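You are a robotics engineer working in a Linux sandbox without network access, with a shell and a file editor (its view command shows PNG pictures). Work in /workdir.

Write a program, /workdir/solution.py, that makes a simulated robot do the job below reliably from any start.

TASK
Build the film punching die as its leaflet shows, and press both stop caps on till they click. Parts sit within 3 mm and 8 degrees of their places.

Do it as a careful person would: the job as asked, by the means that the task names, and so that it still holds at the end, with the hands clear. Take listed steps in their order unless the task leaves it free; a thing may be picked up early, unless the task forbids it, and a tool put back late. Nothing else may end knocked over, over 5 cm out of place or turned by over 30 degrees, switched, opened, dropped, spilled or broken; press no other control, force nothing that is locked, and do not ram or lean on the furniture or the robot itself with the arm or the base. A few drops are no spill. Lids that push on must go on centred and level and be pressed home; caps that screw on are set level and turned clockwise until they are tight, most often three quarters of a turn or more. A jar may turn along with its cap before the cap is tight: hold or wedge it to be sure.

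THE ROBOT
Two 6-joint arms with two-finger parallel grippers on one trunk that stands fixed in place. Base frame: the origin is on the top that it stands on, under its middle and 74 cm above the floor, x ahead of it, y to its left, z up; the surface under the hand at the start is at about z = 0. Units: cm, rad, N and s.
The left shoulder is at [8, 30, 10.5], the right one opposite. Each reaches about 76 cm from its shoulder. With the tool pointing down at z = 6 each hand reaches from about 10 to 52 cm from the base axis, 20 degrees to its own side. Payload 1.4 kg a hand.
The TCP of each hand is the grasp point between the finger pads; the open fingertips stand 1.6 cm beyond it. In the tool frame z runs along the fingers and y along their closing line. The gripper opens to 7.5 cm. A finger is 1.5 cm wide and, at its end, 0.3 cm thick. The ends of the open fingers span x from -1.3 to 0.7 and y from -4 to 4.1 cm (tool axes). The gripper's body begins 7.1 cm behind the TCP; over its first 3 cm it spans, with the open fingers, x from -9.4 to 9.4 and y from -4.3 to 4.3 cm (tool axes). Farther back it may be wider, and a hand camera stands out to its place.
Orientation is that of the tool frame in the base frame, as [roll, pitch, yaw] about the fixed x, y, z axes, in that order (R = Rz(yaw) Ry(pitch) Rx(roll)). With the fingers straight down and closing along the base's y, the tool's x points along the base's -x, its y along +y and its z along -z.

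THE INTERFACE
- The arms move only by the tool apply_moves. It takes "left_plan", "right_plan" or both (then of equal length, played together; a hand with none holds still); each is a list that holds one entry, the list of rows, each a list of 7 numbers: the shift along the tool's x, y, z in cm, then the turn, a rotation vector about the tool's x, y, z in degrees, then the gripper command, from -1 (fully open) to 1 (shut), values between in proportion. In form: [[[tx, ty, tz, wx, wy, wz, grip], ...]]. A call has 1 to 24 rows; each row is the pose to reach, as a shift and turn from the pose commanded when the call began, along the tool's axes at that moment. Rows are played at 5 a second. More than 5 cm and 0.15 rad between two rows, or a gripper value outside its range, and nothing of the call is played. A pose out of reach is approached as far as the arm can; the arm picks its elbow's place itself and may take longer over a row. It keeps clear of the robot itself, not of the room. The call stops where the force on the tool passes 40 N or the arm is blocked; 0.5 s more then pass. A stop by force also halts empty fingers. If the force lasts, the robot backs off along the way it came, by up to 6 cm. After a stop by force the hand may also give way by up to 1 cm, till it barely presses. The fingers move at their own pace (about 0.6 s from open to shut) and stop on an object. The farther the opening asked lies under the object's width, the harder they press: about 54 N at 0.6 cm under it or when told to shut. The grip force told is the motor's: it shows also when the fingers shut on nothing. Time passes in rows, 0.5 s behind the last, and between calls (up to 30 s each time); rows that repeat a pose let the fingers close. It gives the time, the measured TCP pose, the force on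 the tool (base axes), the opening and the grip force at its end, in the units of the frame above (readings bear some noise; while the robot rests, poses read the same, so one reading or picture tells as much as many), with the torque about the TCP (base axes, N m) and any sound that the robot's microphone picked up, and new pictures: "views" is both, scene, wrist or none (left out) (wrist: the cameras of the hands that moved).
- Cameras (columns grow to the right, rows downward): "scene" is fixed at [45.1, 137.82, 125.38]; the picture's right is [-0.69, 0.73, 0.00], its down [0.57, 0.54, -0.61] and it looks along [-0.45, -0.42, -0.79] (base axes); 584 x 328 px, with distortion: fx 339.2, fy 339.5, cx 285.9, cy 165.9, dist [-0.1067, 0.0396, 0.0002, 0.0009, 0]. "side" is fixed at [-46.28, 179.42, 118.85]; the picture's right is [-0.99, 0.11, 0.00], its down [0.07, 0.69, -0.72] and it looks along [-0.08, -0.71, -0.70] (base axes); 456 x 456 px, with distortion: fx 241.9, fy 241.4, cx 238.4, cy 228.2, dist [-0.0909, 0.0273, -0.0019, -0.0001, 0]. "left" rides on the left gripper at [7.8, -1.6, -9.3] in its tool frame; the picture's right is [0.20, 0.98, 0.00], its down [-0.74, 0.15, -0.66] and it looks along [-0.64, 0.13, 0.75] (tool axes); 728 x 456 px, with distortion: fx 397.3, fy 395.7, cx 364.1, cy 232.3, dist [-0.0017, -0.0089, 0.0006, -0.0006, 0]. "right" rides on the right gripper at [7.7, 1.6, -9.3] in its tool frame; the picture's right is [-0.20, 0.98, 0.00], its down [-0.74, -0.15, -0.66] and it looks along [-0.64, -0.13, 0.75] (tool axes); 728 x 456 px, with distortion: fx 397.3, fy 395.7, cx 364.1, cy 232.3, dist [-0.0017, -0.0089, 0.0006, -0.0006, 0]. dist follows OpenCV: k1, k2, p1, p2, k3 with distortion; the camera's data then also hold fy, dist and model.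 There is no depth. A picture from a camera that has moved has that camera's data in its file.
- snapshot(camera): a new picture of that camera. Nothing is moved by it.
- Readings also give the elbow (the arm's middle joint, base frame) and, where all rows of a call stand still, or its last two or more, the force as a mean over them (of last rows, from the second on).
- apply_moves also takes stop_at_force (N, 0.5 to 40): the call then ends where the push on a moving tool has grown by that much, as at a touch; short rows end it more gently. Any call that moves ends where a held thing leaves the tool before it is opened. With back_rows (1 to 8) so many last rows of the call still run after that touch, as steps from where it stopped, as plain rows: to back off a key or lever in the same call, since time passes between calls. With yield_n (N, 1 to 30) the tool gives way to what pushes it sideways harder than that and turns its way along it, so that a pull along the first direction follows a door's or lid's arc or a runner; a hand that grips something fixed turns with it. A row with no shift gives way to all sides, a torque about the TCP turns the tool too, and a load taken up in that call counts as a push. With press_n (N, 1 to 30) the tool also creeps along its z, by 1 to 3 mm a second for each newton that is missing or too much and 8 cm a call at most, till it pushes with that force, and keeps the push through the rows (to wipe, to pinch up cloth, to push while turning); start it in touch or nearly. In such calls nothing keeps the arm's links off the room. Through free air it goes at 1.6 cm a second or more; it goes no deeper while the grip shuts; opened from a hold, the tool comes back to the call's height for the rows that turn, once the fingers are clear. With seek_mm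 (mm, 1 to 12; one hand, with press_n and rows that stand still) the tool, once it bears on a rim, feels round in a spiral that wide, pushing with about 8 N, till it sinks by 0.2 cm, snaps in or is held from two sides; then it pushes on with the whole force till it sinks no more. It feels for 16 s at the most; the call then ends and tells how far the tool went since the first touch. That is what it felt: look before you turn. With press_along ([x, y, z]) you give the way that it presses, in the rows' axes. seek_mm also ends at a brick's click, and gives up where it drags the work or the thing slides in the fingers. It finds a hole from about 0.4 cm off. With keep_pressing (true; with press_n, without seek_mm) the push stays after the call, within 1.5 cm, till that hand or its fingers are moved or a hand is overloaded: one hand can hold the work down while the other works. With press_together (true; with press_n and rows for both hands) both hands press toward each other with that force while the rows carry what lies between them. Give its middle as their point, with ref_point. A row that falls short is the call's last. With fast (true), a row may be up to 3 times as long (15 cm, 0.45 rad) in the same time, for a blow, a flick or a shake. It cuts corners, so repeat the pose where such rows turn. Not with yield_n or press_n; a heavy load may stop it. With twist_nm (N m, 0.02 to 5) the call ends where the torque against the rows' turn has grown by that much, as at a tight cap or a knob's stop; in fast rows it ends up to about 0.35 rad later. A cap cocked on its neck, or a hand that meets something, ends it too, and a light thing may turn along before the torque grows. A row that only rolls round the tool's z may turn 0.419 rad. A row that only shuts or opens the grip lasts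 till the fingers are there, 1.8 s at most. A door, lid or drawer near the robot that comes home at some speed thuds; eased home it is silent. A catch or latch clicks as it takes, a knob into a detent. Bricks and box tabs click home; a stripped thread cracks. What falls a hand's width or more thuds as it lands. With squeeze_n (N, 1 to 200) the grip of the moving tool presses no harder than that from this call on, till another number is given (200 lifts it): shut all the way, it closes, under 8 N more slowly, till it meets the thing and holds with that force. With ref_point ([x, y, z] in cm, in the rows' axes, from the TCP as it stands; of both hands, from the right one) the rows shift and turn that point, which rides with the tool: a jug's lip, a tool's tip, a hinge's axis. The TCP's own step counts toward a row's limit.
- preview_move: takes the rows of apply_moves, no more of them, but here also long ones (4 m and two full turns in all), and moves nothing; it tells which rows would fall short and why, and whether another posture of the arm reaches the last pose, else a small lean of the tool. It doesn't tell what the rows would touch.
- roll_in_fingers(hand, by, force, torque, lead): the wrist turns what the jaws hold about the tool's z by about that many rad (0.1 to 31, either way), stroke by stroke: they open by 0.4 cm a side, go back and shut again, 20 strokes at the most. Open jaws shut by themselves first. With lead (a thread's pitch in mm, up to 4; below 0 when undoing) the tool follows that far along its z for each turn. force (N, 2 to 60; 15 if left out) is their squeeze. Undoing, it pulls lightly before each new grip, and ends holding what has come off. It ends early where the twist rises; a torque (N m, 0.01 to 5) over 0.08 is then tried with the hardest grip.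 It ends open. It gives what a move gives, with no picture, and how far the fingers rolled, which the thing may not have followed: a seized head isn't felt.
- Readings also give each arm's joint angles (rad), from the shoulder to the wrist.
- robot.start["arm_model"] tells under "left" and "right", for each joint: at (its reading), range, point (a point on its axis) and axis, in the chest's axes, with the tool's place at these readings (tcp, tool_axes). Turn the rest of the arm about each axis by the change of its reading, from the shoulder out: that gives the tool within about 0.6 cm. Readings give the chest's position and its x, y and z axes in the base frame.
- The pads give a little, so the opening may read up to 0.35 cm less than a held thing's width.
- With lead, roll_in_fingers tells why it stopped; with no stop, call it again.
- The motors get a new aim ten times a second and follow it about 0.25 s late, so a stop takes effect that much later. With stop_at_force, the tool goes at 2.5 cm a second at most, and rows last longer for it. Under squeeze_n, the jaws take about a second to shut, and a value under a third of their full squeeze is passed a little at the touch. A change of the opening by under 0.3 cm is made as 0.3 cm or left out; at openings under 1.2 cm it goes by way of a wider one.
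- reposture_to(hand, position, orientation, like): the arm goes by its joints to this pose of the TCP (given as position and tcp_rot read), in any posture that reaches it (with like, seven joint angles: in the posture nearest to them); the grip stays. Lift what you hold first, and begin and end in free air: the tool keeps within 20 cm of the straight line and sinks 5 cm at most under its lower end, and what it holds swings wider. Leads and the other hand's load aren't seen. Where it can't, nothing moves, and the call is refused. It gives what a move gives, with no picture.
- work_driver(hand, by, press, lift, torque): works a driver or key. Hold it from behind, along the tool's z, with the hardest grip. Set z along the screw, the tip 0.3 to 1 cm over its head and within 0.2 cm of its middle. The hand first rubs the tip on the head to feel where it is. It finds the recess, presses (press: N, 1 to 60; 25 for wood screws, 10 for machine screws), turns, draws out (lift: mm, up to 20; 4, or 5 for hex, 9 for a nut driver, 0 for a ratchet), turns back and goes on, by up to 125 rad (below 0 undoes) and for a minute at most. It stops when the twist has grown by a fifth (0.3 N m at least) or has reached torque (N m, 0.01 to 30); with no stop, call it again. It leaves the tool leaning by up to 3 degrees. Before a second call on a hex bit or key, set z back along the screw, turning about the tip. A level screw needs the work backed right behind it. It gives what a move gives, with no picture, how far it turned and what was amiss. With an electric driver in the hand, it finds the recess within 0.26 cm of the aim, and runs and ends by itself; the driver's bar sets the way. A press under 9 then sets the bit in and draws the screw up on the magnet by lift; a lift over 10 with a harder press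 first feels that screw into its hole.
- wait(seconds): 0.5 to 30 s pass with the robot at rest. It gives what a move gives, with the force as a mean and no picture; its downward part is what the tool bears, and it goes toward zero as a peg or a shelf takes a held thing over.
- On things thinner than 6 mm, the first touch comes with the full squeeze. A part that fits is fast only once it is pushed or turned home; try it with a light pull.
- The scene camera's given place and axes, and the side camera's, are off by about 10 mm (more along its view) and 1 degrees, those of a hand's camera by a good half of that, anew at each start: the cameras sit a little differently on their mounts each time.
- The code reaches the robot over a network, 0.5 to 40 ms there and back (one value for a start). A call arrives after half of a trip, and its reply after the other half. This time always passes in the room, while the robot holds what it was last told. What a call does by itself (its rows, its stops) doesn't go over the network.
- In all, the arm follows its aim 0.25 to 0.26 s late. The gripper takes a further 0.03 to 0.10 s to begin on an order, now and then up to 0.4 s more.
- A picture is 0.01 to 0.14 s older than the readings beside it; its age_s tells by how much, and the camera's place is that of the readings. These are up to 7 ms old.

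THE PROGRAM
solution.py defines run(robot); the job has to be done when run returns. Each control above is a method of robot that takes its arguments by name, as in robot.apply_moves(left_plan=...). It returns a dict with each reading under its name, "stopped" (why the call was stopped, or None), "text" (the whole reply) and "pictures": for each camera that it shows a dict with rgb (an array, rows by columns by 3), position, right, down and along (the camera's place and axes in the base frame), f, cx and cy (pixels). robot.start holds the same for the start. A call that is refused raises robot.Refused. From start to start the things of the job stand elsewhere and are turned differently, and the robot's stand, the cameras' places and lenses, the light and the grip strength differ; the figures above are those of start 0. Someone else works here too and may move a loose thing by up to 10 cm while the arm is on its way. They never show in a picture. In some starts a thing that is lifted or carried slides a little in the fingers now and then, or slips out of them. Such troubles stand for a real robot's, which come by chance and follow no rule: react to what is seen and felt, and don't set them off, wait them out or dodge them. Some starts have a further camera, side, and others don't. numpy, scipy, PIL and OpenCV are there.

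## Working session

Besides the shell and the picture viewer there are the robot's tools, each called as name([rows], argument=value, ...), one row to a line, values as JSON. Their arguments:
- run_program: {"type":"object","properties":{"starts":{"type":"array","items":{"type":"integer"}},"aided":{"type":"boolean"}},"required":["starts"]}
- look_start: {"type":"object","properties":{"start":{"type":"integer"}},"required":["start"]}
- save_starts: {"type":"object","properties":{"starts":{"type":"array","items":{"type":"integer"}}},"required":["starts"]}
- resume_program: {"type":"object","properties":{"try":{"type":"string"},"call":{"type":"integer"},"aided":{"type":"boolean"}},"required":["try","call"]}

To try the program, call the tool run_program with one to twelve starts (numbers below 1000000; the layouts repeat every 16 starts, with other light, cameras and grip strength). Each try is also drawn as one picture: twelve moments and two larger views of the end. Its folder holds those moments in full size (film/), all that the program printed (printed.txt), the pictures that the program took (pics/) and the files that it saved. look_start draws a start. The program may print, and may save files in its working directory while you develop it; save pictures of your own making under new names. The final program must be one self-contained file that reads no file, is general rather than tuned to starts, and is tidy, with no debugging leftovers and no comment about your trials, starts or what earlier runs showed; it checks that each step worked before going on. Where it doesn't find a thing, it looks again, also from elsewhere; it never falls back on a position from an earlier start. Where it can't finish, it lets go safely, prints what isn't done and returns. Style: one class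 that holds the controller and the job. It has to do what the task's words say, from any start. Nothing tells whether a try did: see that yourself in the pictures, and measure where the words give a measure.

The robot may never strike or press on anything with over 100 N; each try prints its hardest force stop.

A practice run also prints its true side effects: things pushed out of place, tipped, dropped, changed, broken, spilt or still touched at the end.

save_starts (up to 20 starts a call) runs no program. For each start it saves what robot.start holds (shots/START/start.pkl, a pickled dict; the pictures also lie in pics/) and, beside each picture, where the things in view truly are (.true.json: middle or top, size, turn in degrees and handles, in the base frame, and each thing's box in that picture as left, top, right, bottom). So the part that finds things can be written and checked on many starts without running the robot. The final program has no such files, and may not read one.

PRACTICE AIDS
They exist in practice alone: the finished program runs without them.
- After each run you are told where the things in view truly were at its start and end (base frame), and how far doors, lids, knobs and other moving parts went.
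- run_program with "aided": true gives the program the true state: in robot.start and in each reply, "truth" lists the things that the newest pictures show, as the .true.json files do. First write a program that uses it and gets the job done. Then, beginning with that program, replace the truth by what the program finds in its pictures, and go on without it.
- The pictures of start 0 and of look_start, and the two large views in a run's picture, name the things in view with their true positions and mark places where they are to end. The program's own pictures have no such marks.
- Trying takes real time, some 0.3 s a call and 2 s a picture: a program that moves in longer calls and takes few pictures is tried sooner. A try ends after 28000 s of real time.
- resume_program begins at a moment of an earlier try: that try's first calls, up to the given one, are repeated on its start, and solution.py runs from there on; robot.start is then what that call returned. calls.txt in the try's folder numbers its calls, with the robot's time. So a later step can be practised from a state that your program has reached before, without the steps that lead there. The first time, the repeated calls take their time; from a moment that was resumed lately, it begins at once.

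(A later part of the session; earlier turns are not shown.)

```bash
cd /workdir && cat src/e_control.py
```

```text
# ---------------------------------------------------------------- the controller and the job

HOME = np.array([0.0, -0.3, 1.62, 1.44, 1.57, 0.0])
TRAVEL = np.array([-0.1, 1.7, 1.44, 1.57])
# Views from above: the side that the camera looks to, and the arm's heading (inward is positive).
SWEEP = ((1, -0.2), (1, 0.4), (1, 0.85), (-1, 1.15), (-1, 0.6), (-1, 0.0))
OUTER_SWEEP = ((-1, -0.6), (-1, -1.2), (1, -1.5), (1, -0.85))
# How far each search for a part shifts the stations' headings.
VEERS = (0, 0, 0.25, -0.25, 0)
# How a dropped plate may lie: its roll, its pitch and the height of what is under its lowest edge.
LEANS = ([(roll, 0, 0) for roll in (0.3, -0.3, 0.55, -0.55)] + [(0, pitch, 0) for pitch in (0.2, -0.2, 0.4, -0.4)]
         + [(roll, pitch, z) for z in (2.5, 5.5) for roll, pitch in ((0, 0), (0.35, 0), (-0.35, 0), (0, 0.25), (0, -0.25))] + [(0, 0, 8.5)])
MARKS = ("base", "rack", "die plate", "guide plate", "top plate", *UPTURNED)
TIGHT, HEAVY = ("dowel", "cap"), ("die plate", "guide plate")
CARRY_HEIGHT, WORK_RADIUS = 6.5, 55
GOOD_FIT, FAIR_FIT = 0.75, 0.55
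ROUNDS, TAPS = 18, 14
REGRASP_COST = 4.0
MOST_FORCE = 39


def overhead(side, heading):
    return HOME + (heading, 0, 0, 0, -0.43 * side, 1.9 * side)


def grip_for(opening):
    return float(np.clip(1 - opening / 3.75, -1, 1))


def caught(off):
    """About how likely a guide's lead-in is to catch a part that comes down so far off its middle."""
    return np.exp(-0.5 * np.square(norm(off[..., :2]) / 0.1))


def rim_of(outline):
    """Points along an outline and in its middle, just over the bench."""
    rim = np.c_[outline, np.full(len(outline), 0.3)]
    return np.vstack([np.linspace(a, b, 1 + int(norm(b - a)), endpoint=False) for a, b in zip(rim, np.roll(rim, 1, 0))] + [[(0, 0, 0.3)]])


def least_fit(thing):
    """The share of its edges that a picture has to show. The long sides of a plate also fit where it is shifted lengthwise."""
    return {"top plate": 0.8, "guide plate": 0.7, "die plate": 0.62}.get(thing.kind.part, FAIR_FIT - 0.1 * bool(thing.kind.then))


def nearest_alike(name, pose, to):
    """Of the poses in which a thing looks the same, the one turned most like another."""
    turned = yaw_of(inv(pose) @ to)
    step = 2 * np.pi / KINDS[name].turns if KINDS[name].turns else 1e-9
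    return pose @ flat(0, 0, np.rint(turned / step) * step)


class Setback(Exception):
    """Something went amiss that a new attempt may mend."""


class DieBuilder:
    def __init__(self, robot):
        self.robot = robot
        self.arms = {hand: new_arm(robot.start, hand) for hand in HANDS}
        self.things, self.sightings, self.blanks, self.clicked, self.base = [], [], [], False, None
        self.random, self.whim = np.random.default_rng(0), 0.0
        self.read(robot.start)
        for hand, arm in self.arms.items():
            arm.hand, arm.aim, arm.grip, arm.held, arm.bench, arm.stations = hand, arm.joints, -1.0, None, None, {}
            arm.is_down = False
            arm.view = new_view(robot.start["pictures"][hand])
            arm.mount = inv(forward(arm, arm.joints)[0]) @ arm.view.given

    # ------------------------------------------------------------ moving

    def read(self, reply):
        self.reply = reply
        for sound in re.findall(r"snap|click|pop", " ".join(re.findall(r"heard.*", reply.get("text", "")))):
            self.clicked = sound != "pop"
        for hand, arm in self.arms.items():
            if hand + "_position" in reply:
                pose = frame(Rotation.from_euler("xyz", reply[hand + "_tcp_rot"]).as_matrix(), reply[hand + "_position"])
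                arm.joints = inverse(arm, pose, np.array(reply[hand + "_joint angles"])[JOINTS], arm.low - 0.1, arm.high + 0.1)[0]
                arm.opening, arm.force = reply[hand + "_gripper_width"], np.array(reply[hand + "_ft_force"])

    @staticmethod
    def rows(arm, path, grip):
        steps = twist(inv(forward(arm, arm.aim)[0]) @ forward(arm, np.array(path))[0])
        for before, turn in zip(steps[:, 3:], steps[1:, 3:]):
            turn -= 2 * np.pi * unit(turn) * (norm(turn - before) > np.pi)
        return {arm.hand + "_plan": [[[*map(float, step[:3]), *map(float, step[3:] / DEG), grip] for step in steps]]}

    def play(self, arm, path, **options):
        """Plays a list of joint angles, one a row. True if the arm was not stopped on the way."""
        for first in range(0, len(path), 24):
            part = path[first:first + 24]
            self.read(self.robot.apply_moves(**self.rows(arm, part, arm.grip), views="none", **options))
            stopped = self.reply["stopped"] or "out of reach" in self.reply["text"]
            arm.aim = arm.joints if stopped else part[-1]
            if arm.held and arm.opening < arm.width - 0.4:
                thing, arm.held = arm.held, None
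                thing.state, thing.pose = "lost", self.tool(arm) @ arm.hold
                raise Setback(f"the {thing.kind.part} slipped out of the fingers")
            if stopped:
                return False
        return True

    @staticmethod
    def swing(arm, start, end, pace=1.0):
        """Rows that turn the joints evenly from start to end, easing in and out."""
        poses = forward(arm, np.linspace(start, end, 21))[0]
        steps = twist(inv(poses[:-1]) @ poses[1:])
        count = int(20 * 1.3 * max(norm(steps[:, :3]).max() / 4.8, norm(steps[:, 3:]).max() / 0.145) / pace) + 1
        speed = np.minimum(1, np.minimum(np.arange(count) + 1, count - np.arange(count)) / (1 + min(3, count // 4)))
        return [start + (end - start) * part for part in np.cumsum(speed) / speed.sum()]

    @staticmethod
    def line(arm, start, end, step=1.5):
        """Rows that take the tool straight from start to end."""
        first, last = forward(arm, np.array([start, end]))[0]
        whole = twist(inv(first) @ last)
        parts = np.linspace(0, 1, int(max(norm(whole[:3]) / step, norm(whole[3:]) / 0.08)) + 2)[1:]
        poses = np.array([first @ untwist(whole * part) for part in parts])
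        return list(inverse(arm, poses, start + np.outer(parts, end - start), arm.low - 0.1, arm.high + 0.1)[0])

    def open_to(self, arm, opening, **options):
        arm.grip = grip_for(opening)
        self.play(arm, [arm.aim] * 4, **options)

    def tool(self, arm):
        return true_tool(arm, arm.joints)

    def move(self, arm, tool, step=1.0, **options):
        """Moves straight to a tool pose, allowing for how far the arm now rests from its aim."""
        aim = np.clip(arm.aim + joints_for(arm, tool, arm.joints)[0] - arm.joints, arm.low + 0.005, arm.high - 0.005)
        return self.play(arm, self.line(arm, arm.aim, aim, step) + [aim], **options)

    def settle(self, arm, tool, within=0.08, tries=3):
        """Moves warily to a tool pose and corrects till the readings agree with it. Friction may pass
        for a touch, so a hand that stays far off gets two firmer tries."""
        for k in range(tries + 2):
            self.move(arm, tool, 0.5, stop_at_force=15 if k < tries else 22)
            off = twist(inv(self.tool(arm)) @ tool)
            if norm(off[:3]) < within and norm(off[3:]) < within / 8 or k >= tries - 1 and norm(off[:3]) < 0.9:
                return
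        raise Setback("the hand does not get to its place")

    def press(self, arm, tool, force, slack=0.35):
        """Pushes down to a tool pose with a force. The joints' friction may pass for a touch, so it pushes again till the
        hand gets no further, and somewhat harder while the hand is more than the slack too high. True if it met something."""
        most = min(force + 10, MOST_FORCE)
        for _ in range(6):
            before, deep = self.tool(arm)[2, 3], shift(z=-1 - force / 4) @ tool
            if self.move(arm, deep, max(0.2, (before - deep[2, 3]) / 21), stop_at_force=force) or self.clicked:
                break
            if before - self.tool(arm)[2, 3] < 0.12:
                if self.tool(arm)[2, 3] < tool[2, 3] + slack or force >= most:
                    break
                force = min(force + 5, most)
        met = "force" in (self.reply["stopped"] or "")
        self.relax(arm)
        return met

    def slide(self, arm, step):
        """Takes the fingertips down till they just touch, and on by a level step. The wrist gives way, so it goes in legs."""
        self.press(arm, shift(z=-0.9) @ self.tool(arm), 8)
        end, way = shift(*step) @ self.tool(arm), unit(step)
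        for _ in range(8):
            rest = (end - self.tool(arm))[:3, 3] @ way
            if rest < 0.7 or not self.move(arm, shift(*way * min(3.5 - rest, 0)) @ end, 0.4, stop_at_force=20):
                break

    def relax(self, arm):
        """Takes off the pressure that is left where the aim lies far beyond the hand."""
        if norm(np.subtract(*forward(arm, np.array([arm.aim, arm.joints]))[0][:, :3, 3])) > 1.5:
            self.play(arm, self.line(arm, arm.aim, arm.joints))

    def lift(self, arm, rise):
        """Rises straight up."""
        tool = shift(z=rise) @ self.tool(arm)
        aim = np.clip(joints_for(arm, shift(z=0.4) @ tool, arm.joints)[0], arm.low + 0.005, arm.high - 0.005)
        path = self.line(arm, arm.aim, arm.joints) + self.line(arm, arm.joints, aim, 0.6) + [aim]
        if self.play(arm, path) and self.tool(arm)[2, 3] < tool[2, 3] - 0.2:
            self.move(arm, tool, 0.6)

    def make_way(self, arm):
        for other in self.arms.values():
            if other is not arm and abs(other.aim[0]) > 0.05:
                self.play(other, self.swing(other, other.aim, HOME))

    def come_down(self, arm, tool, rise):
        """To a rise over a tool pose, by way of the travel posture. A heavy plate is carried low instead, where there is room."""
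        self.make_way(arm)
        low = arm.is_down and arm.held and arm.held.name in HEAVY and self.low_way(arm, tool)
        if not low:
            self.go_up(arm)
        travel, overhead, near, _ = self.way_down(arm, tool, rise)
        arm.is_down = True
        if not self.play(arm, low or self.swing(arm, arm.aim, travel) + self.swing(arm, travel, overhead, 0.7) + self.swing(arm, overhead, near, 0.4) + [near]):
            raise Setback("the arm was stopped on its way")
        if low:
            self.settle(arm, shift(z=CARRY_HEIGHT - (tool @ arm.hold)[2, 3]) @ tool, 0.9, 1)
        self.move(arm, shift(z=rise) @ tool)

    def go_up(self, arm, rise=0.0):
        """Straight up by a rise, and on to the travel posture."""
        if arm.is_down:
            travel, overhead, _, _ = self.way_down(arm, self.tool(arm), rise)
            if rise and self.tool(arm)[2, 3] < 14:
                self.lift(arm, rise)
            arm.is_down = not self.play(arm, self.swing(arm, arm.aim, overhead, 0.4) + self.swing(arm, overhead, travel, 0.7))

    # ------------------------------------------------------------ looking

    def look(self, arm):
        """A picture of the resting hand's camera, with the place that the calibration gives it."""
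        view = new_view(self.robot.snapshot(camera=arm.hand)["pictures"][arm.hand])
        view.hand, view.joints, view.opening, view.labels = arm.hand, arm.joints, arm.opening, None
        view.riders = [(hand_shape(arm.opening + 0.6 * bool(arm.held)), np.eye(4))] + ([(arm.held.kind.shape, arm.hold)] if arm.held else [])
        self.settle_view(view)
        return view

    def settle_view(self, view):
        view.tool = true_tool(self.arms[view.hand], view.joints)
        view.camera = view.tool @ self.arms[view.hand].mount

    def labelled(self, view):
        if view.labels is None:
            arm = self.arms[view.hand]
            view.labels = colour_labels(view, arm.bench, [(shape, inv(arm.mount) @ pose) for shape, pose in view.riders])
        return view, view.camera

    def sight(self, view, movers, without=()):
        """What fit takes: these shapes in a view, with the hand and the other things in front of them."""
        riders = view.riders[:1] if any(t.state == "held" for t in without) else view.riders
        blockers = [(shape, view.tool @ pose) for shape, pose in riders]
        blockers += [(t.kind.shape, t.pose) for t in self.things if t.state not in ("held", "lost") and all(t is not other for other in without)
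                     and min(norm(t.pose[:2, 3] - pose[:2, 3]) for _, pose in movers) < 22]
        return view, view.camera, movers, blockers

    def fit_thing(self, view, name, pose, spread, without=()):
        found = fit([self.sight(view, [(KINDS[name].shape, pose)], without)], pose, np.array(spread))
        found.pose = found.move @ pose
        return found

    def named(self, name, state=None):
        return [t for t in self.things if t.kind.part == name and state in (None, t.state)]

    def add_thing(self, name, pose, state="loose"):
        self.things.append(Bag(name=name, kind=KINDS[name], pose=pose, state=state, mark=Bag(pose=pose), on=None, set_down=False, troubles=0))
        return self.things[-1]

    def note_sighting(self, view, thing, found):
        self.sightings.append(new_sighting(self.arms[view.hand], view, view.camera, thing.mark, found.pose, found.info))

    def recalibrate(self):
        """Fits the arms and marks anew; what sits on the base or the rack goes along with it."""
        calibrate(self.arms, self.sightings)
        for thing in self.things:
            if thing.name in MARKS and thing.state in ("fixed", "loose") and thing.mark:
                for rider in self.things:
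                    if rider.on is thing:
                        rider.pose = thing.mark.pose @ inv(thing.pose) @ rider.pose
                thing.pose = thing.mark.pose

    # ------------------------------------------------------------ the survey

    def sweep(self, arm, stations, first=True):
        """Pictures from above. The first ones are kept, and show the fingers open and shut in turn."""
        views = []
        for k, station in enumerate(stations):
            self.make_way(arm)
            arm.grip, goal = -1.0 if first and k % 2 == 0 else 1.0, overhead(*station)
            if self.play(arm, self.swing(arm, arm.aim, goal) + [goal] * 2):
                views.append(self.look(arm))
                views[-1].older = arm.stations.get(station)
                if first:
                    arm.stations[station] = views[-1]
        return views

    def find_mount(self, arm, views):
        """Finds where the camera sits on the hand from the outline of the fingers, open and shut."""
        mount = inv(forward(arm, views[0].joints)[0]) @ views[0].given
        sights = []
        for group in ([v for v in views if v.opening > 5], [v for v in views if v.opening < 5]):
            mean = Bag(lens=group[0].lens, rgb=np.mean([v.rgb for v in group], 0))
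            sights.append((mean, mount, [(finger_outline(np.mean([v.opening for v in group])), np.eye(4))], []))
        best = max((fit(sights, mount, np.array([0.7] * 3 + [0.6 * DEG] * 3), seed) for seed in range(3)), key=lambda found: found.share)
        arm.mount, arm.bench = inv(best.move) @ mount, bench_colour(views)

    def spot_mark(self, view, name):
        """The best fit of a large thing to a view, if it is a good one. A plate that was dropped may lie on something, or aslant."""
        kind, grid = KINDS[name], new_grid((0, view.camera[1, 3] - 36), (60, view.camera[1, 3] + 36), 0.4)
        patches = [(score, x, y, yaw, z) for z, glare in [(0, 0.55)] + [(0, 0), (3, 0), (6, 0)] * bool(self.base)
                   for score, x, y, yaw in find_outline(colour_map([self.labelled(view)], kind.colour, grid, kind.top + z, glare),
                                                        grid, kind.outline, kind.turns, 2, 0.85 if self.base else 1.05)]
        for stage in ([(patch, (0, 0, patch[4])) for patch in patches], product(sorted(patches)[-2:], LEANS * bool(self.base))):
            fits = []
            for ((_, x, y, yaw, z), (roll, pitch, floor)), flip in product(stage, (0, np.pi)[:3 - kind.turns]):
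                start = Bag(kind=kind, pose=flat(x, y, yaw + flip, z) @ frame((roll, pitch, 0)))
                self.slide_to(view, start, floor + z - carry(start.pose, kind.shape.corners)[:, 2].min())
                fits.append(self.fit_thing(view, name, start.pose, (0.5, 0.5, 1.2, 0.07, 0.06, 0.04), self.things))
            fits = [found for found in fits if found.share > GOOD_FIT + 0.03 and found.count > 90 and (not self.base or self.is_borne(kind, found.pose))]
            if fits:
                return max(fits, key=lambda found: found.share)
        return None

    def is_borne(self, kind, pose):
        """Whether a plate at a pose has the bench or a known thing under it, unlike one that a leaflet or an arm's foot seems to show."""
        foot = pose[:3, 3] * (1, 1, 0)
        on_bench = abs(carry(pose, kind.shape.corners)[:, 2].min()) < 1.5 and self.over_clutter(foot) > (-5 if pose[2, 2] > 0.99 else 0)
        return pose[2, 2] > 0.7 and self.is_near(foot) and (on_bench or pose[2, 3] > 0 and self.clearance(foot[None], None) < 2)

    def spot_marks(self, views, names=MARKS[:5]):
        """Seeks large things in each view by itself."""
        for view in views:
            self.settle_view(view)
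        spotted = [(self.spot_mark(view, name), view, name) for view, name in product(views, names)]
        for found, view, name in sorted((spot for spot in spotted if spot[0]), key=lambda spot: -spot[0].share):
            present = [t for t in self.things if t.state != "lost"]
            thing = next((t for t in present if t.name == name), None)
            pose = nearest_alike(name, found.pose, thing.pose if thing else np.eye(4))
            if any(t.kind.part == KINDS[name].part or t.name in MARKS and t.state == "loose" and norm(t.pose[:2, 3] - pose[:2, 3]) < 2.5
                   for t in present if t is not thing):
                continue
            if not thing and self.base and (pose[2, 3] > 0.8 or pose[2, 2] < np.cos(5 * DEG)):
                self.add_thing(name, pose).mark = None
                continue
            thing = thing or self.add_thing(name, flat(*pose[:2, 3], yaw_of(pose)), "fixed" if name in MARKS[:2] else "loose")
            if thing.mark and (not self.base or norm(pose[:3, 3] - thing.pose[:3, 3]) < 1.5):
                self.note_sighting(view, thing, self.fit_thing(view, name, pose, (0.05, 0.05, 0.1, 0.005, 0.005, 0.005), self.things))

    def measure_marks(self, view, slack=1.0):
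        """Notes where a view shows the large things whose places are known."""
        for thing in self.things:
            if thing.name in MARKS and thing.state in ("fixed", "loose") and thing.mark and norm(thing.pose[:2, 3] - view.camera[:2, 3]) < 45:
                found = self.fit_thing(view, thing.name, thing.pose, slack * np.array([0.3, 0.3, 0.3, 0.012, 0.012, 0.012]), [thing])
                if found.share > GOOD_FIT and found.count > 70:
                    self.note_sighting(view, thing, found)

    def bench_beyond(self, arm, station, views):
        """Whether the views show bench, or parts on it, under and beyond the place of the hand at a station."""
        place = forward(arm, overhead(*station))[0][:2, 3]
        place = place + 7 * unit(place - arm.points[0, :2])
        sights, grid = [self.labelled(view) for view in views], new_grid(place - 6, place + 6, 0.5)
        chart = np.max([colour_map(sights, colour, grid, 0) for colour in ("bench", "dark", "yellow", "red")], 0)
        return np.sum(chart > 0) > np.sum(chart < 0) / 3

    def survey(self, veer):
        """Looks over the bench with both hands and calibrates them on what they see."""
        views = {}
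        for arm in self.arms.values():
            self.play(arm, self.swing(arm, arm.aim, HOME))
        for hand, arm in self.arms.items():
            views[hand] = self.sweep(arm, [(side, min(heading + veer, 1.15)) for side, heading in SWEEP])
            if arm.bench is None:
                self.find_mount(arm, views[hand])
            self.spot_marks(views[hand])
        for hand, arm in self.arms.items():
            if any(np.sign(arm.points[0, 1]) * base.pose[1, 3] > 15 for base in self.named("base")):
                for station in OUTER_SWEEP:
                    if not self.bench_beyond(arm, station, views[hand]):
                        break
                    views[hand] += self.sweep(arm, [station])
                self.spot_marks(views[hand][len(SWEEP):])
        views = sum(views.values(), [])
        if self.sightings:
            self.recalibrate()
            self.sightings = []
            for view in views:
                self.settle_view(view)
                self.measure_marks(view, 1.5)
            self.recalibrate()
        for view in views:
            self.settle_view(view)
        return views

    # ------------------------------------------------------------ finding the parts

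    def candidates(self, name, views):
        """Places where the views show such a part standing free on the bench: (merit, pose)."""
        kind, sights, spotted, out = KINDS[name], [self.labelled(view) for view in views], [], []
        for view, camera in sights:
            grid = new_grid((0, camera[1, 3] - 33), (62, camera[1, 3] + 33), 0.15)
            chart = colour_map([(view, camera)], kind.colour, grid, kind.top)
            spotted += [Bag(view=view, score=score, pose=flat(*place)) for score, *place in find_outline(chart, grid, kind.outline, kind.turns, 6)]
        while spotted:
            best = max(spotted, key=lambda spot: spot.score)
            near = [norm(spot.pose[:2, 3] - best.pose[:2, 3]) < 1.5 for spot in spotted]
            group, spotted = ([spot for spot, close in zip(spotted, near) if close == side] for side in (True, False))
            top = carry(best.pose, [(0, 0, kind.top)])
            watchers = sum(in_sight(view, camera, top, self.sight(view, [(kind.shape, best.pose)])[3])[0]
                           and abs(top[0, 1] - camera[1, 3]) < 31 for view, camera in sights)
            support = sum(spot.score for spot in group) / max(watchers, len(group))
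            grid = new_grid(top[0, :2] - 14, top[0, :2] + 14, 0.4)
            around = carry(best.pose, np.c_[kind.outline + 1.5 * unit(kind.outline), np.zeros(len(kind.outline))])[None, :, :2]
            if support < 0.6 or sample(colour_map(sights, "bench", grid, 0.5), (around - grid.low) / grid.cell).mean() < -0.3:
                continue
            fits = [self.fit_thing(spot.view, name, spot.pose, (0.2, 0.2, 0.3, 0.004, 0.004, 0.08 if kind.turns else 1e-3)) for spot in group]
            weights = [1e-6 + found.count * found.share ** 4 for found in fits]
            place = np.average([found.pose[:2, 3] for found in fits], 0, weights)
            share = np.average([found.share for found in fits], weights=[1 + found.count for found in fits])
            out.append((support / 2 + share, flat(*place, yaw_of(fits[np.argmax(weights)].pose))))
        return out
```

View /workdir/runs/048_start278/film.png

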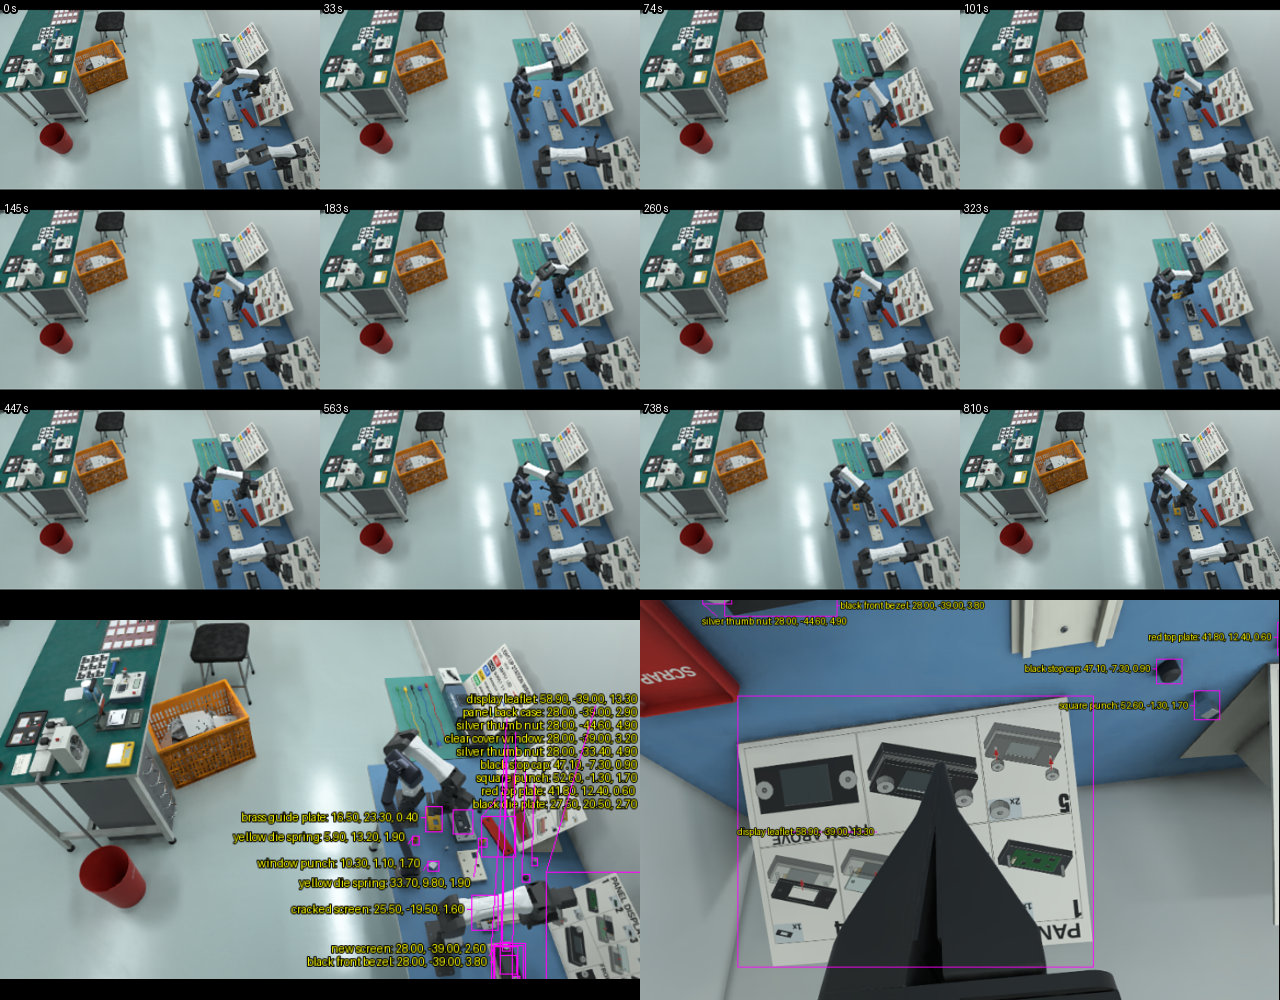

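```bash
cd /workdir && cat src/f_plan.py; sed -n 140,182p src/g_job.py
```

```text
    def missing(self, name):
        return len(self.named(name)) - len(self.named(name, "lost")) < PARTS.count(name)

    def is_near(self, place):
        """Whether a place belongs to this job. What lies beyond is left alone."""
        return norm(place[:2] - self.base.pose[:2, 3]) < WORK_RADIUS

    def blanks_near(self, place):
        return sum(norm(blank - place[:2]) < 1.5 for blank in self.blanks)

    def find_parts(self, views, leeway=0.0):
        """Adds the missing parts that the views show standing."""
        wanted = list(filter(self.missing, dict.fromkeys(PARTS)))
        upturned = [name for name, part in UPTURNED.items() if part in wanted and self.named(part, "lost")]
        self.spot_marks(views, [name for name in wanted if name in MARKS] + upturned)
        offers = [(merit - 0.15 * self.blanks_near(pose[:, 3]), name, pose) for name in wanted if name not in MARKS for merit, pose in self.candidates(name, views)]
        for merit, name, pose in sorted(offers, key=lambda offer: -offer[0]):
            least = (1.38 if KINDS[name].colour == "pale" else 1.15) - leeway
            if merit > least and self.missing(name) and self.is_near(pose[:, 3]) and self.clearance(pose[None, :3, 3] + 0.3 * UP, None) > 0.4:
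                self.add_thing(name, pose)

    def find_changes(self, views):
        """Places on the bench or on a large thing where something lies that was not there at first, the clearest first."""
        grid = new_grid((0, -80), (64, 80), 0.25)
        floors, layers = np.zeros(grid.size[::-1], np.float32), []
        present = [t for t in self.things if t.state not in ("held", "lost")]
        for thing in sorted((t for t in present if t.name in MARKS), key=lambda t: t.pose[2, 3] + t.kind.top):
            paint(grid, floors, thing.kind.outline, thing.pose, float(thing.pose[2, 3] + thing.kind.top))
        for view in (view for view in views if view.older):
            self.settle_view(view.older)
            layers.append((view, news_in(self.labelled(view)[0], self.labelled(view.older)[0])))
            for thing in (t for t in present if t.state == "seated" or t.set_down or t.name not in MARKS):
                pixels, seen = project(view, view.camera, carry(thing.pose, thing.kind.shape.corners))
                if seen.any():
                    hull = cv2.convexHull(np.rint(pixels).astype(np.int32))
                    cv2.polylines(cv2.fillConvexPoly(layers[-1][1], hull, (0, 0)), [hull], True, (0, 0), 9)
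        chart, found = np.zeros_like(floors), []
        for z in np.unique(floors) if layers else ():
            total = sum(from_above(view, view.camera, layer, grid, z + 0.6) for view, layer in layers)
            chart = np.where(floors == z, total[..., 0] / np.maximum(total[..., 1], 1.5), chart)
        chart = cv2.GaussianBlur(chart, (0, 0), 0.6 / grid.cell)
        while chart.max() > 0.2:
            patches = cv2.connectedComponents((chart > chart.max() / 2).astype(np.uint8))[1]
            patch = patches == patches.flat[chart.argmax()]
            row, column = np.argwhere(patch).mean(0)
            place = np.r_[grid.low + grid.cell * np.array([column, row]), np.median(floors[patch])]
            if self.is_near(place) and self.over_clutter(place) > 0:
                found.append((chart.max() / 2 ** self.blanks_near(place), place))
            chart[cv2.dilate(patch.astype(np.uint8), np.ones((9, 9))) > 0] = 0
        return [place for strength, place in sorted(found, key=lambda offer: -offer[0]) if strength > 0.2]

    def map_clutter(self, views):
        """Heights that the things which are not of this job may have: no higher than the lowest
        point through which bench is seen, and no steeper than a leaflet on its stand."""
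        grid = new_grid((-10, -90), (80, 90), 0.5)
        sights = [self.labelled(view) for view in views]

        def bench_through(z):
            seen = sum(from_above(view, camera, (view.labels == 1).astype(np.float32), grid, z) for view, camera in sights)
            return cv2.morphologyEx((seen > 0.8).astype(np.uint8), cv2.MORPH_OPEN, np.ones((2, 2)))

        free = bench_through(0)
        for thing in self.things:
            paint(grid, free, thing.kind.outline + 2.5 * unit(thing.kind.outline), thing.pose, 1)
        free = cv2.morphologyEx(free, cv2.MORPH_CLOSE, np.ones((4, 4)))
        inland = grid.cell * cv2.distanceTransform(1 - free, cv2.DIST_L2, 5)
        grid.heights = np.where(free, -9, np.minimum(1.5 + 2 * inland, 27)).astype(np.float32)
        for z in (9, 7, 5, 3):
            grid.heights[(bench_through(z) > 0) & (grid.heights > z)] = z
        self.clutter = grid

    # ------------------------------------------------------------ planning

    def over_clutter(self, points):
        cells = np.clip(np.rint((points[..., :2] - self.clutter.low) / self.clutter.cell).astype(int), 0, np.array(self.clutter.size) - 1)
        return points[..., 2] - self.clutter.heights[cells[..., 1], cells[..., 0]]

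    def clearance(self, points, without):
        """The least gap between each set of points and the known things."""
        gaps, middle = np.full(points.shape[:-1], 3.0), points.reshape(-1, 3).mean(0)
        for thing in self.things:
            if thing is not without and thing.state not in ("held", "lost") and norm(thing.pose[:2, 3] - middle[:2]) < 28:
                low = points[..., 2] < carry(thing.pose, thing.kind.shape.corners)[:, 2].max() + 0.75
                gaps[low] = np.minimum(gaps[low], gap_to(thing.kind.shape, thing.pose, points[low]))
        return gaps.min(-1)

    def rate(self, arm, thing, grasps, pose, rise, slack, spot, allowed=True, keen=2.0):
        """For each grasp of a part at a pose, the tool's pose and a cost: low where the arm is at ease there and
        a rise higher, the wrist is clear, the fingers have room to open by the slack, and the camera sees the spot."""
        tools, openings = pose @ grasps.poses, np.minimum(grasps.widths + 2 * slack, 7.5)
        costs = np.where(allowed, grasps.costs + np.square(norm(tools[:, :2, 3] - arm.points[0, :2]) / 35), np.inf)
        chosen = np.flatnonzero(costs < np.inf)
        joints, miss = joints_for(arm, np.array([tools[chosen], shift(z=rise) @ tools[chosen]]))
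        margin = np.minimum(joints - arm.low, arm.high - joints).min((0, 2))
        reached = (miss.max(0) < 0.05) & (margin > 0.04)
        costs[chosen] += np.where(reached, 0.1 / np.maximum(margin, 0.04), np.inf)
        chosen = chosen[reached]
        if len(chosen):
            hands = {opening: hand_points(opening) for opening in set(openings)}
            points = np.array([carry(tools[k], hands[openings[k]]) for k in chosen])
            over_bench = points[:, hands[openings[0]][:, 2] < -3, 2].min(-1)
            wrists = forward(arm, joints[0, reached] + arm.errors[:6])[2]
            points = np.concatenate([points, wrists[:, 3, None] + WRIST, wrists[:, 4, None] + WRIST], 1)
            gap = np.minimum(self.clearance(points, thing), 4 * over_bench - 1)
            costs[chosen] += np.where(gap > 0.12, 0.6 / np.maximum(gap, 0.12), np.inf) + np.maximum(0, 2 - self.over_clutter(points).min(-1))
            tall = [t for t in self.things if t is not thing and t.state in ("fixed", "seated") and norm(t.pose[:2, 3] - spot[:2]) < 16]
            ring = spot + np.c_[circle(0, 0, 0.5, 6), np.full(6, 0.1)]
            for k in chosen[costs[chosen] < np.inf] if tall else ():
                eye = (tools[k] @ arm.mount)[:3, 3] + UP * rise / 2
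                costs[k] += keen * np.any([hidden(t.kind.shape, t.pose, eye, ring) for t in tall], 0).mean()
        costs += self.whim * self.random.random(len(costs))
        return Bag(arm=arm, alike=grasps.alike, tools=tools, openings=openings, costs=costs, rises=np.full(len(costs), rise), tried=set(), spot=None, then=None)

    def rate_pick(self, arm, thing, pose):
        """Beside a small part the fingers first feel for the bench, where the hand has room down there."""
        grasps, spot = GRASPS[thing.name], pose[:3, 3] + UP * 0.7 * thing.kind.top
        rated = self.rate(arm, thing, grasps, pose, OVER_PARTS - grasps.height, 0.7, spot, keen=5)
        rated.feels = feels = np.zeros(len(rated.costs), bool)
        if (thing.on or thing).name not in MARKS:
            deep = self.rate(arm, thing, grasps, shift(z=0.15 - grasps.height) @ pose, OVER_PARTS - 0.15, 0.7, spot, keen=5)
            feels |= deep.costs < np.inf
            rated.costs = np.where(feels, deep.costs, rated.costs + 4)
            rated.tools[feels], rated.rises[feels] = deep.tools[feels], deep.rises[feels]
        return rated

    def rate_seat(self, arm, thing, pose, rise):
        """The wrist gives way under a firm push unless the hand is nearly upright."""
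        grasps, spot = GRASPS[thing.name], pose[:3, 3] + UP * (rise if thing.name not in MARKS else 9)
        return self.rate(arm, thing, grasps, pose, rise + 0.8, 0.35, spot, (grasps.leans < 0.4) | (thing.name not in TIGHT))

    def rate_spot(self, arm, thing, spot, righting=False):
        """Rates setting a part down on the bench, as it is or turned a quarter toward upright."""
        grasps, pose = GRASPS[thing.name], spot @ righted(thing.kind) if righting else spot
        rated = self.rate(arm, thing, grasps, pose, OVER_PARTS, 0.7, spot[:3, 3] + UP * 9, grasps.righting | (not righting))
        rated.spot, rated.then = pose, thing.kind.then if righting else thing.name
        return rated

    @staticmethod
    def way_down(arm, tool, rise):
        """Joint angles from the travel posture down to a tool pose: travel, overhead, a rise over it, there."""
        there = joints_for(arm, tool)[0]
        near = joints_for(arm, shift(z=rise) @ tool, there)[0]
        outward = (tool[:3, 3] - arm.points[0]) * (1, 1, 0)
        axis = np.cross(UP, unit(outward))
        place = (tool[:3, 3] + unit(outward) * max(0, 13 - norm(outward))) * (1, 1, 0) + UP * max(15.0, tool[2, 3] + rise + 1.5)
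        joints, miss = joints_for(arm, np.array([frame(frame(-lean * axis)[:3, :3] @ tool[:3, :3], place) for lean in np.arange(0, 0.9, 0.05)]), near)
        overhead = joints[np.argmin(np.maximum(miss, 0.05) + 30 * np.maximum(0, np.maximum(arm.low - joints, joints - arm.high).max(-1) + 0.03))]
        travel = np.r_[min(overhead[0], 1.05), TRAVEL, np.clip(overhead[5], -1.9, 1.9)]
        return [travel, np.clip(overhead, arm.low + 0.03, arm.high - 0.03), near, there]

    def low_way(self, arm, tool):
        """Rows that carry the held plate just over the loose parts and round the pillars, to a tool pose over the
        bench or beside one over the base. None if no such way is clear."""
        def level(poses):
            poses[:, 2, 3] = CARRY_HEIGHT + 0.3 - (poses[:, 2, :3] @ rim.T).min(1)
            return poses

        rim, across = carry(arm.hold, rim_of(arm.held.kind.outline)), self.base.pose[:3, 0]
        body, nearer = np.vstack([rim, hand_points(arm.opening)]), np.sign(across @ (self.tool(arm) - tool)[:3, 3])
        aside = 8.0 * (norm((tool @ arm.hold - self.base.pose)[:2, 3]) < 2)
        for bow, side in product((0, 4, -3, 8), (nearer, -nearer)):
            ends = joints_for(arm, level(np.array([shift(*side * aside * across) @ tool, tool])), joints_for(arm, tool)[0])[0]
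            beside, over = np.clip(ends, arm.low + 0.03, arm.high - 0.03)
            parts = np.r_[0, np.sin(np.linspace(0, np.pi / 2, len(self.swing(arm, arm.aim, beside, 0.5)) + abs(bow) + 2)) ** 2, 1]
            path = arm.aim + np.outer(parts, beside - arm.aim)
            poses = true_tool(arm, path)
            poses[:, :3, 3] += np.outer(np.sin(np.pi * parts), side * bow * across)
            path, miss = joints_for(arm, level(poses), path)
            wrists = forward(arm, path + arm.errors[:6])[2]
            points = np.array([np.vstack([carry(pose, body), wrist[3] + WRIST, wrist[4] + WRIST]) for pose, wrist in zip(poses, wrists)])
            gaps = np.minimum(self.over_clutter(points).min(1), [self.clearance(some, None) for some in points])
            if miss.max() < 0.05 and gaps.min() > min(gaps[0] - 0.2, 1.5) and self.is_free(arm, [*path[::1 + len(path) // 22], beside, over], arm.grip):
                return list(path)
        return None

    def is_free(self, arm, path, grip):
        return "short" not in self.robot.preview_move(**self.rows(arm, path, grip))["text"]

    def passable(self, rated, k):
        """Whether the arm gets to a grasp without meeting itself; with little room to spare, it costs more."""
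        if k in rated.tried:
            return True
        rated.tried.add(k)
        arm, tool = rated.arm, rated.tools[k]
        self.make_way(arm)
        stops = [arm.aim] + self.way_down(arm, tool, rated.rises[k])
        path = [joints for a, b, count in zip(stops, stops[1:], (6, 4, 6, 2)) for joints in np.linspace(a, b, count + 1)[1:]]
        for room, more in ((1.2, 2.5), (0.4, np.inf)):
            around = joints_for(arm, np.array([shift(x, y, -room / 2) @ tool for x, y in circle(0, 0, room, 6)]), stops[-1])[0]
            if self.is_free(arm, path + list(around), grip_for(rated.openings[k])):
                return room > 1
            rated.costs[k] += more
        return False

    def best_pair(self, pairs, checked=True):
        """Of rated picks and places, the cheapest two that one grasp joins."""
        while pairs:
            totals = np.array([np.where(place.alike, pick.costs[:, None] + place.costs, np.inf) for pick, place in pairs])
            which, i, j = np.unravel_index(totals.argmin(), totals.shape)
            pick, place = pairs[which]
            if totals.min() == np.inf:
                break
            if not checked or self.passable(pick, i) and self.passable(place, j):
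                return Bag(arm=pick.arm, cost=totals.min(), grasp=i, pick=pick, place=place, regrasp=j)
        return None

    @staticmethod
    def drag_points(thing, step):
        """Where on a part the shut fingertips go to shift it by a step: into a plate's hole, or behind a small part."""
        kind, back = thing.kind, -unit(np.array(step)) @ thing.pose[:3, :2]
        if kind.part in HEAVY:
            return carry(kind.own, [(*WINDOW_AT, kind.top)])
        if kind.part in MARKS:
            return [(x, 0, kind.top) for x in (-PILLAR_Y, PILLAR_Y)]
        return [(*back * (0.9 + (kind.outline @ back).max()), 0.2)]

    def ways_out(self, thing):
        """Level steps that take a part out onto the bench, where an arm is at ease and there is more room round it.
        The less they go through other things, the better."""
        pose, offers = flat(*thing.pose[:2, 3], yaw_of(thing.pose)), []
        rim = carry(pose, rim_of(thing.kind.outline))
        hemmed = self.clearance(rim, thing)
        for x, y in np.vstack([circle(0, 0, length, 12) for length in (3, 4.5, 6, 8, 11, 14)]):
            points, end = rim + np.linspace(0, 1, 8)[1:, None, None] * (x, y, 0), shift(x, y) @ pose
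            gaps = np.minimum(self.clearance(points[..., None, :], thing), np.where(self.over_clutter(points) > 0, 3, -1))
            strain = min(abs(norm(arm.points[0, :2] - end[:2, 3]) - 28) for arm in self.arms.values())
            if gaps[-1].min() > min(hemmed + 0.5, 2) and self.clearance(carry(pose, self.drag_points(thing, (x, y, 0)))[:, None], thing).max() > 0.3:
                offers.append(((np.hypot(x, y) + strain) / 6 - gaps[-1].min() - 3 * min(gaps.min() - min(hemmed, 0.5), 0), end))
        offers = [(cost + min(self.rate_pick(arm, thing, end).costs.min() for arm in self.arms.values()) / 6 + self.whim * self.random.random(), end)
                  for cost, end in sorted(offers, key=lambda offer: offer[0])[:12]]
        return [end[:3, 3] - pose[:3, 3] for cost, end in sorted(offers, key=lambda offer: offer[0])[:6] if cost < np.inf]

    def free_spots(self, thing, righting=False):
        """Poses in which a part can be set down on the bench, with room round it. Righting needs the arm stretched further."""
        base, turns = self.base.pose, 1 if righting else thing.kind.turns
        rim = rim_of(circle(0, 0, 3.0) if righting else thing.kind.outline + 1.0 * unit(thing.kind.outline))
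        yaws = np.arange(0, 2 * np.pi / turns, np.pi / 6) if turns else [0.0]
        hands = {min(self.arms.values(), key=lambda arm: norm(arm.points[0, :2] - pose[:2, 3])).hand for pose in (base, thing.pose)}
        offers = []
        for x in np.arange(14, 47, 2.0):
            for y in base[1, 3] + np.arange(-36, 31, 2.0):
                poses = np.array([flat(x, y, yaw) for yaw in yaws])
                points = np.array([carry(pose, rim) for pose in poses])
                gaps = np.where(self.over_clutter(points).min(-1) > 0, self.clearance(points, thing), -1)
                strain = max(abs(norm(self.arms[hand].points[0, :2] - (x, y)) - (36 if righting else 28)) for hand in hands)
                if gaps.max() > 0.5:
                    offers.append((strain / 6 - gaps.mean(), poses[gaps > 0.5]))
        spots = []
        for _, poses in sorted(offers, key=lambda offer: offer[0]):
            if len(spots) < (10 if righting else 6) and all(norm(poses[0, :2, 3] - other[0, :2, 3]) > 5 for other in spots):
                spots.append(poses)
        return [pose for poses in spots for pose in poses]

    def plan(self, thing, seat, rise):
        """How to bring a part to its seat (a fallen one: to a spot where it is righted), or where no grasp
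        does that well, to a spot on the bench from which one does."""
        def pairs_from(pose):
            picks = {hand: self.rate_pick(arm, thing, pose) for hand, arm in self.arms.items()}
            return [(picks[place.arm.hand], place) for place in places], picks.values()

        if thing.name in UPTURNED:
            return self.best_pair([(self.rate_pick(arm, thing, thing.pose),) * 2 for arm in self.arms.values()])
        places = []
        spots = self.free_spots(thing, True) if thing.kind.then else None
        for arm in self.arms.values():
            rated = [self.rate_seat(arm, thing, seat, rise)] if spots is None else [self.rate_spot(arm, thing, spot, True) for spot in spots]
            places += sorted(rated, key=lambda place: place.costs.min())[:8]
        pairs, picks = pairs_from(thing.pose)
        direct = self.best_pair(pairs)
        if direct and (thing.set_down or thing.on or thing.kind.then
                       or direct.cost < min(pick.costs.min() for pick in picks) + min(place.costs.min() for place in places) + REGRASP_COST):
            return direct
        ways = [Bag(there=[(pick, self.rate_spot(pick.arm, thing, spot)) for pick in picks if pick.costs.min() < np.inf], onward=pairs_from(spot)[0])
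                for spot in self.free_spots(thing)]

        def cost(way, checked=False):
            legs = [self.best_pair(pairs, checked) for pairs in (way.there, way.onward)]
            return sum(leg.cost for leg in legs) if all(legs) else np.inf

        while ways:
            way = min(ways, key=cost)
            hoped = cost(way)
            if not hoped < (direct.cost + REGRASP_COST / 2 if direct else np.inf):
                break
            if cost(way, True) <= hoped:
                return self.best_pair(way.there)
        return direct
            return thing.pose @ shift(z=height - grasps.height) @ grasp

        def follow(view, spread):
            if not any(self.sharpen(view, thing, wide) for wide in sorted({spread, 0.6})):
                thing.state = "lost"
                raise Setback(f"the {thing.name} is not where it was seen")
            return view

        arm.grip = grip_for(width + 1.6)
        self.come_down(arm, plan.pick.tools[plan.grasp], plan.pick.rises[plan.grasp])
        follow(self.learn(arm), 0.6)
        self.settle(arm, tips_at(thing.kind.tall + 0.5), 0.15, 2)
        view = follow(self.look(arm), 0.2)
        if plan.pick.feels[plan.grasp]:
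            self.settle(arm, tips_at(1.0), 0.15, 2)
            touched = self.press(arm, tips_at(0), 9)
            error = self.tool(arm)[2, 3] - tips_at(0)[2, 3]
            if touched and error > 1.5:
                raise Setback(f"the fingers do not get down beside the {thing.name}")
            self.slide_to(view, thing, thing.pose[2, 3] + error * touched)
            self.lift(arm, grasps.height)
        self.settle(arm, tips_at(grasps.height))
        follow(self.look(arm), 0.1)
        off = twist(inv(self.tool(arm)) @ thing.pose @ grasp)
        self.open_to(arm, 0, squeeze_n=grasps.squeeze)
        if not -0.45 < arm.opening - width < 0.15:
            self.open_to(arm, width + 1.6)
            thing.state = "lost"
            raise Setback(f"the fingers did not get hold of the {thing.name}")
        # The pads square a part up and centre it; only its place and pitch between them stay as they were.
        arm.hold = arm.taken = frame((0, off[4], 0), (off[0], 0, off[2])) @ inv(grasp)
        arm.held, arm.grasp, arm.width = thing, plan.grasp, arm.opening
        thing.state, thing.on = "held", None
        self.lift(arm, plan.pick.rises[plan.grasp])

    def let_go(self, arm, slack):
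        thing, arm.held = arm.held, None
        thing.state, thing.pose = "lost", self.tool(arm) @ arm.hold
        self.open_to(arm, GRASPS[thing.name].widths[arm.grasp] + 2 * slack)
        return thing

    @staticmethod
    def regard(plan):
```

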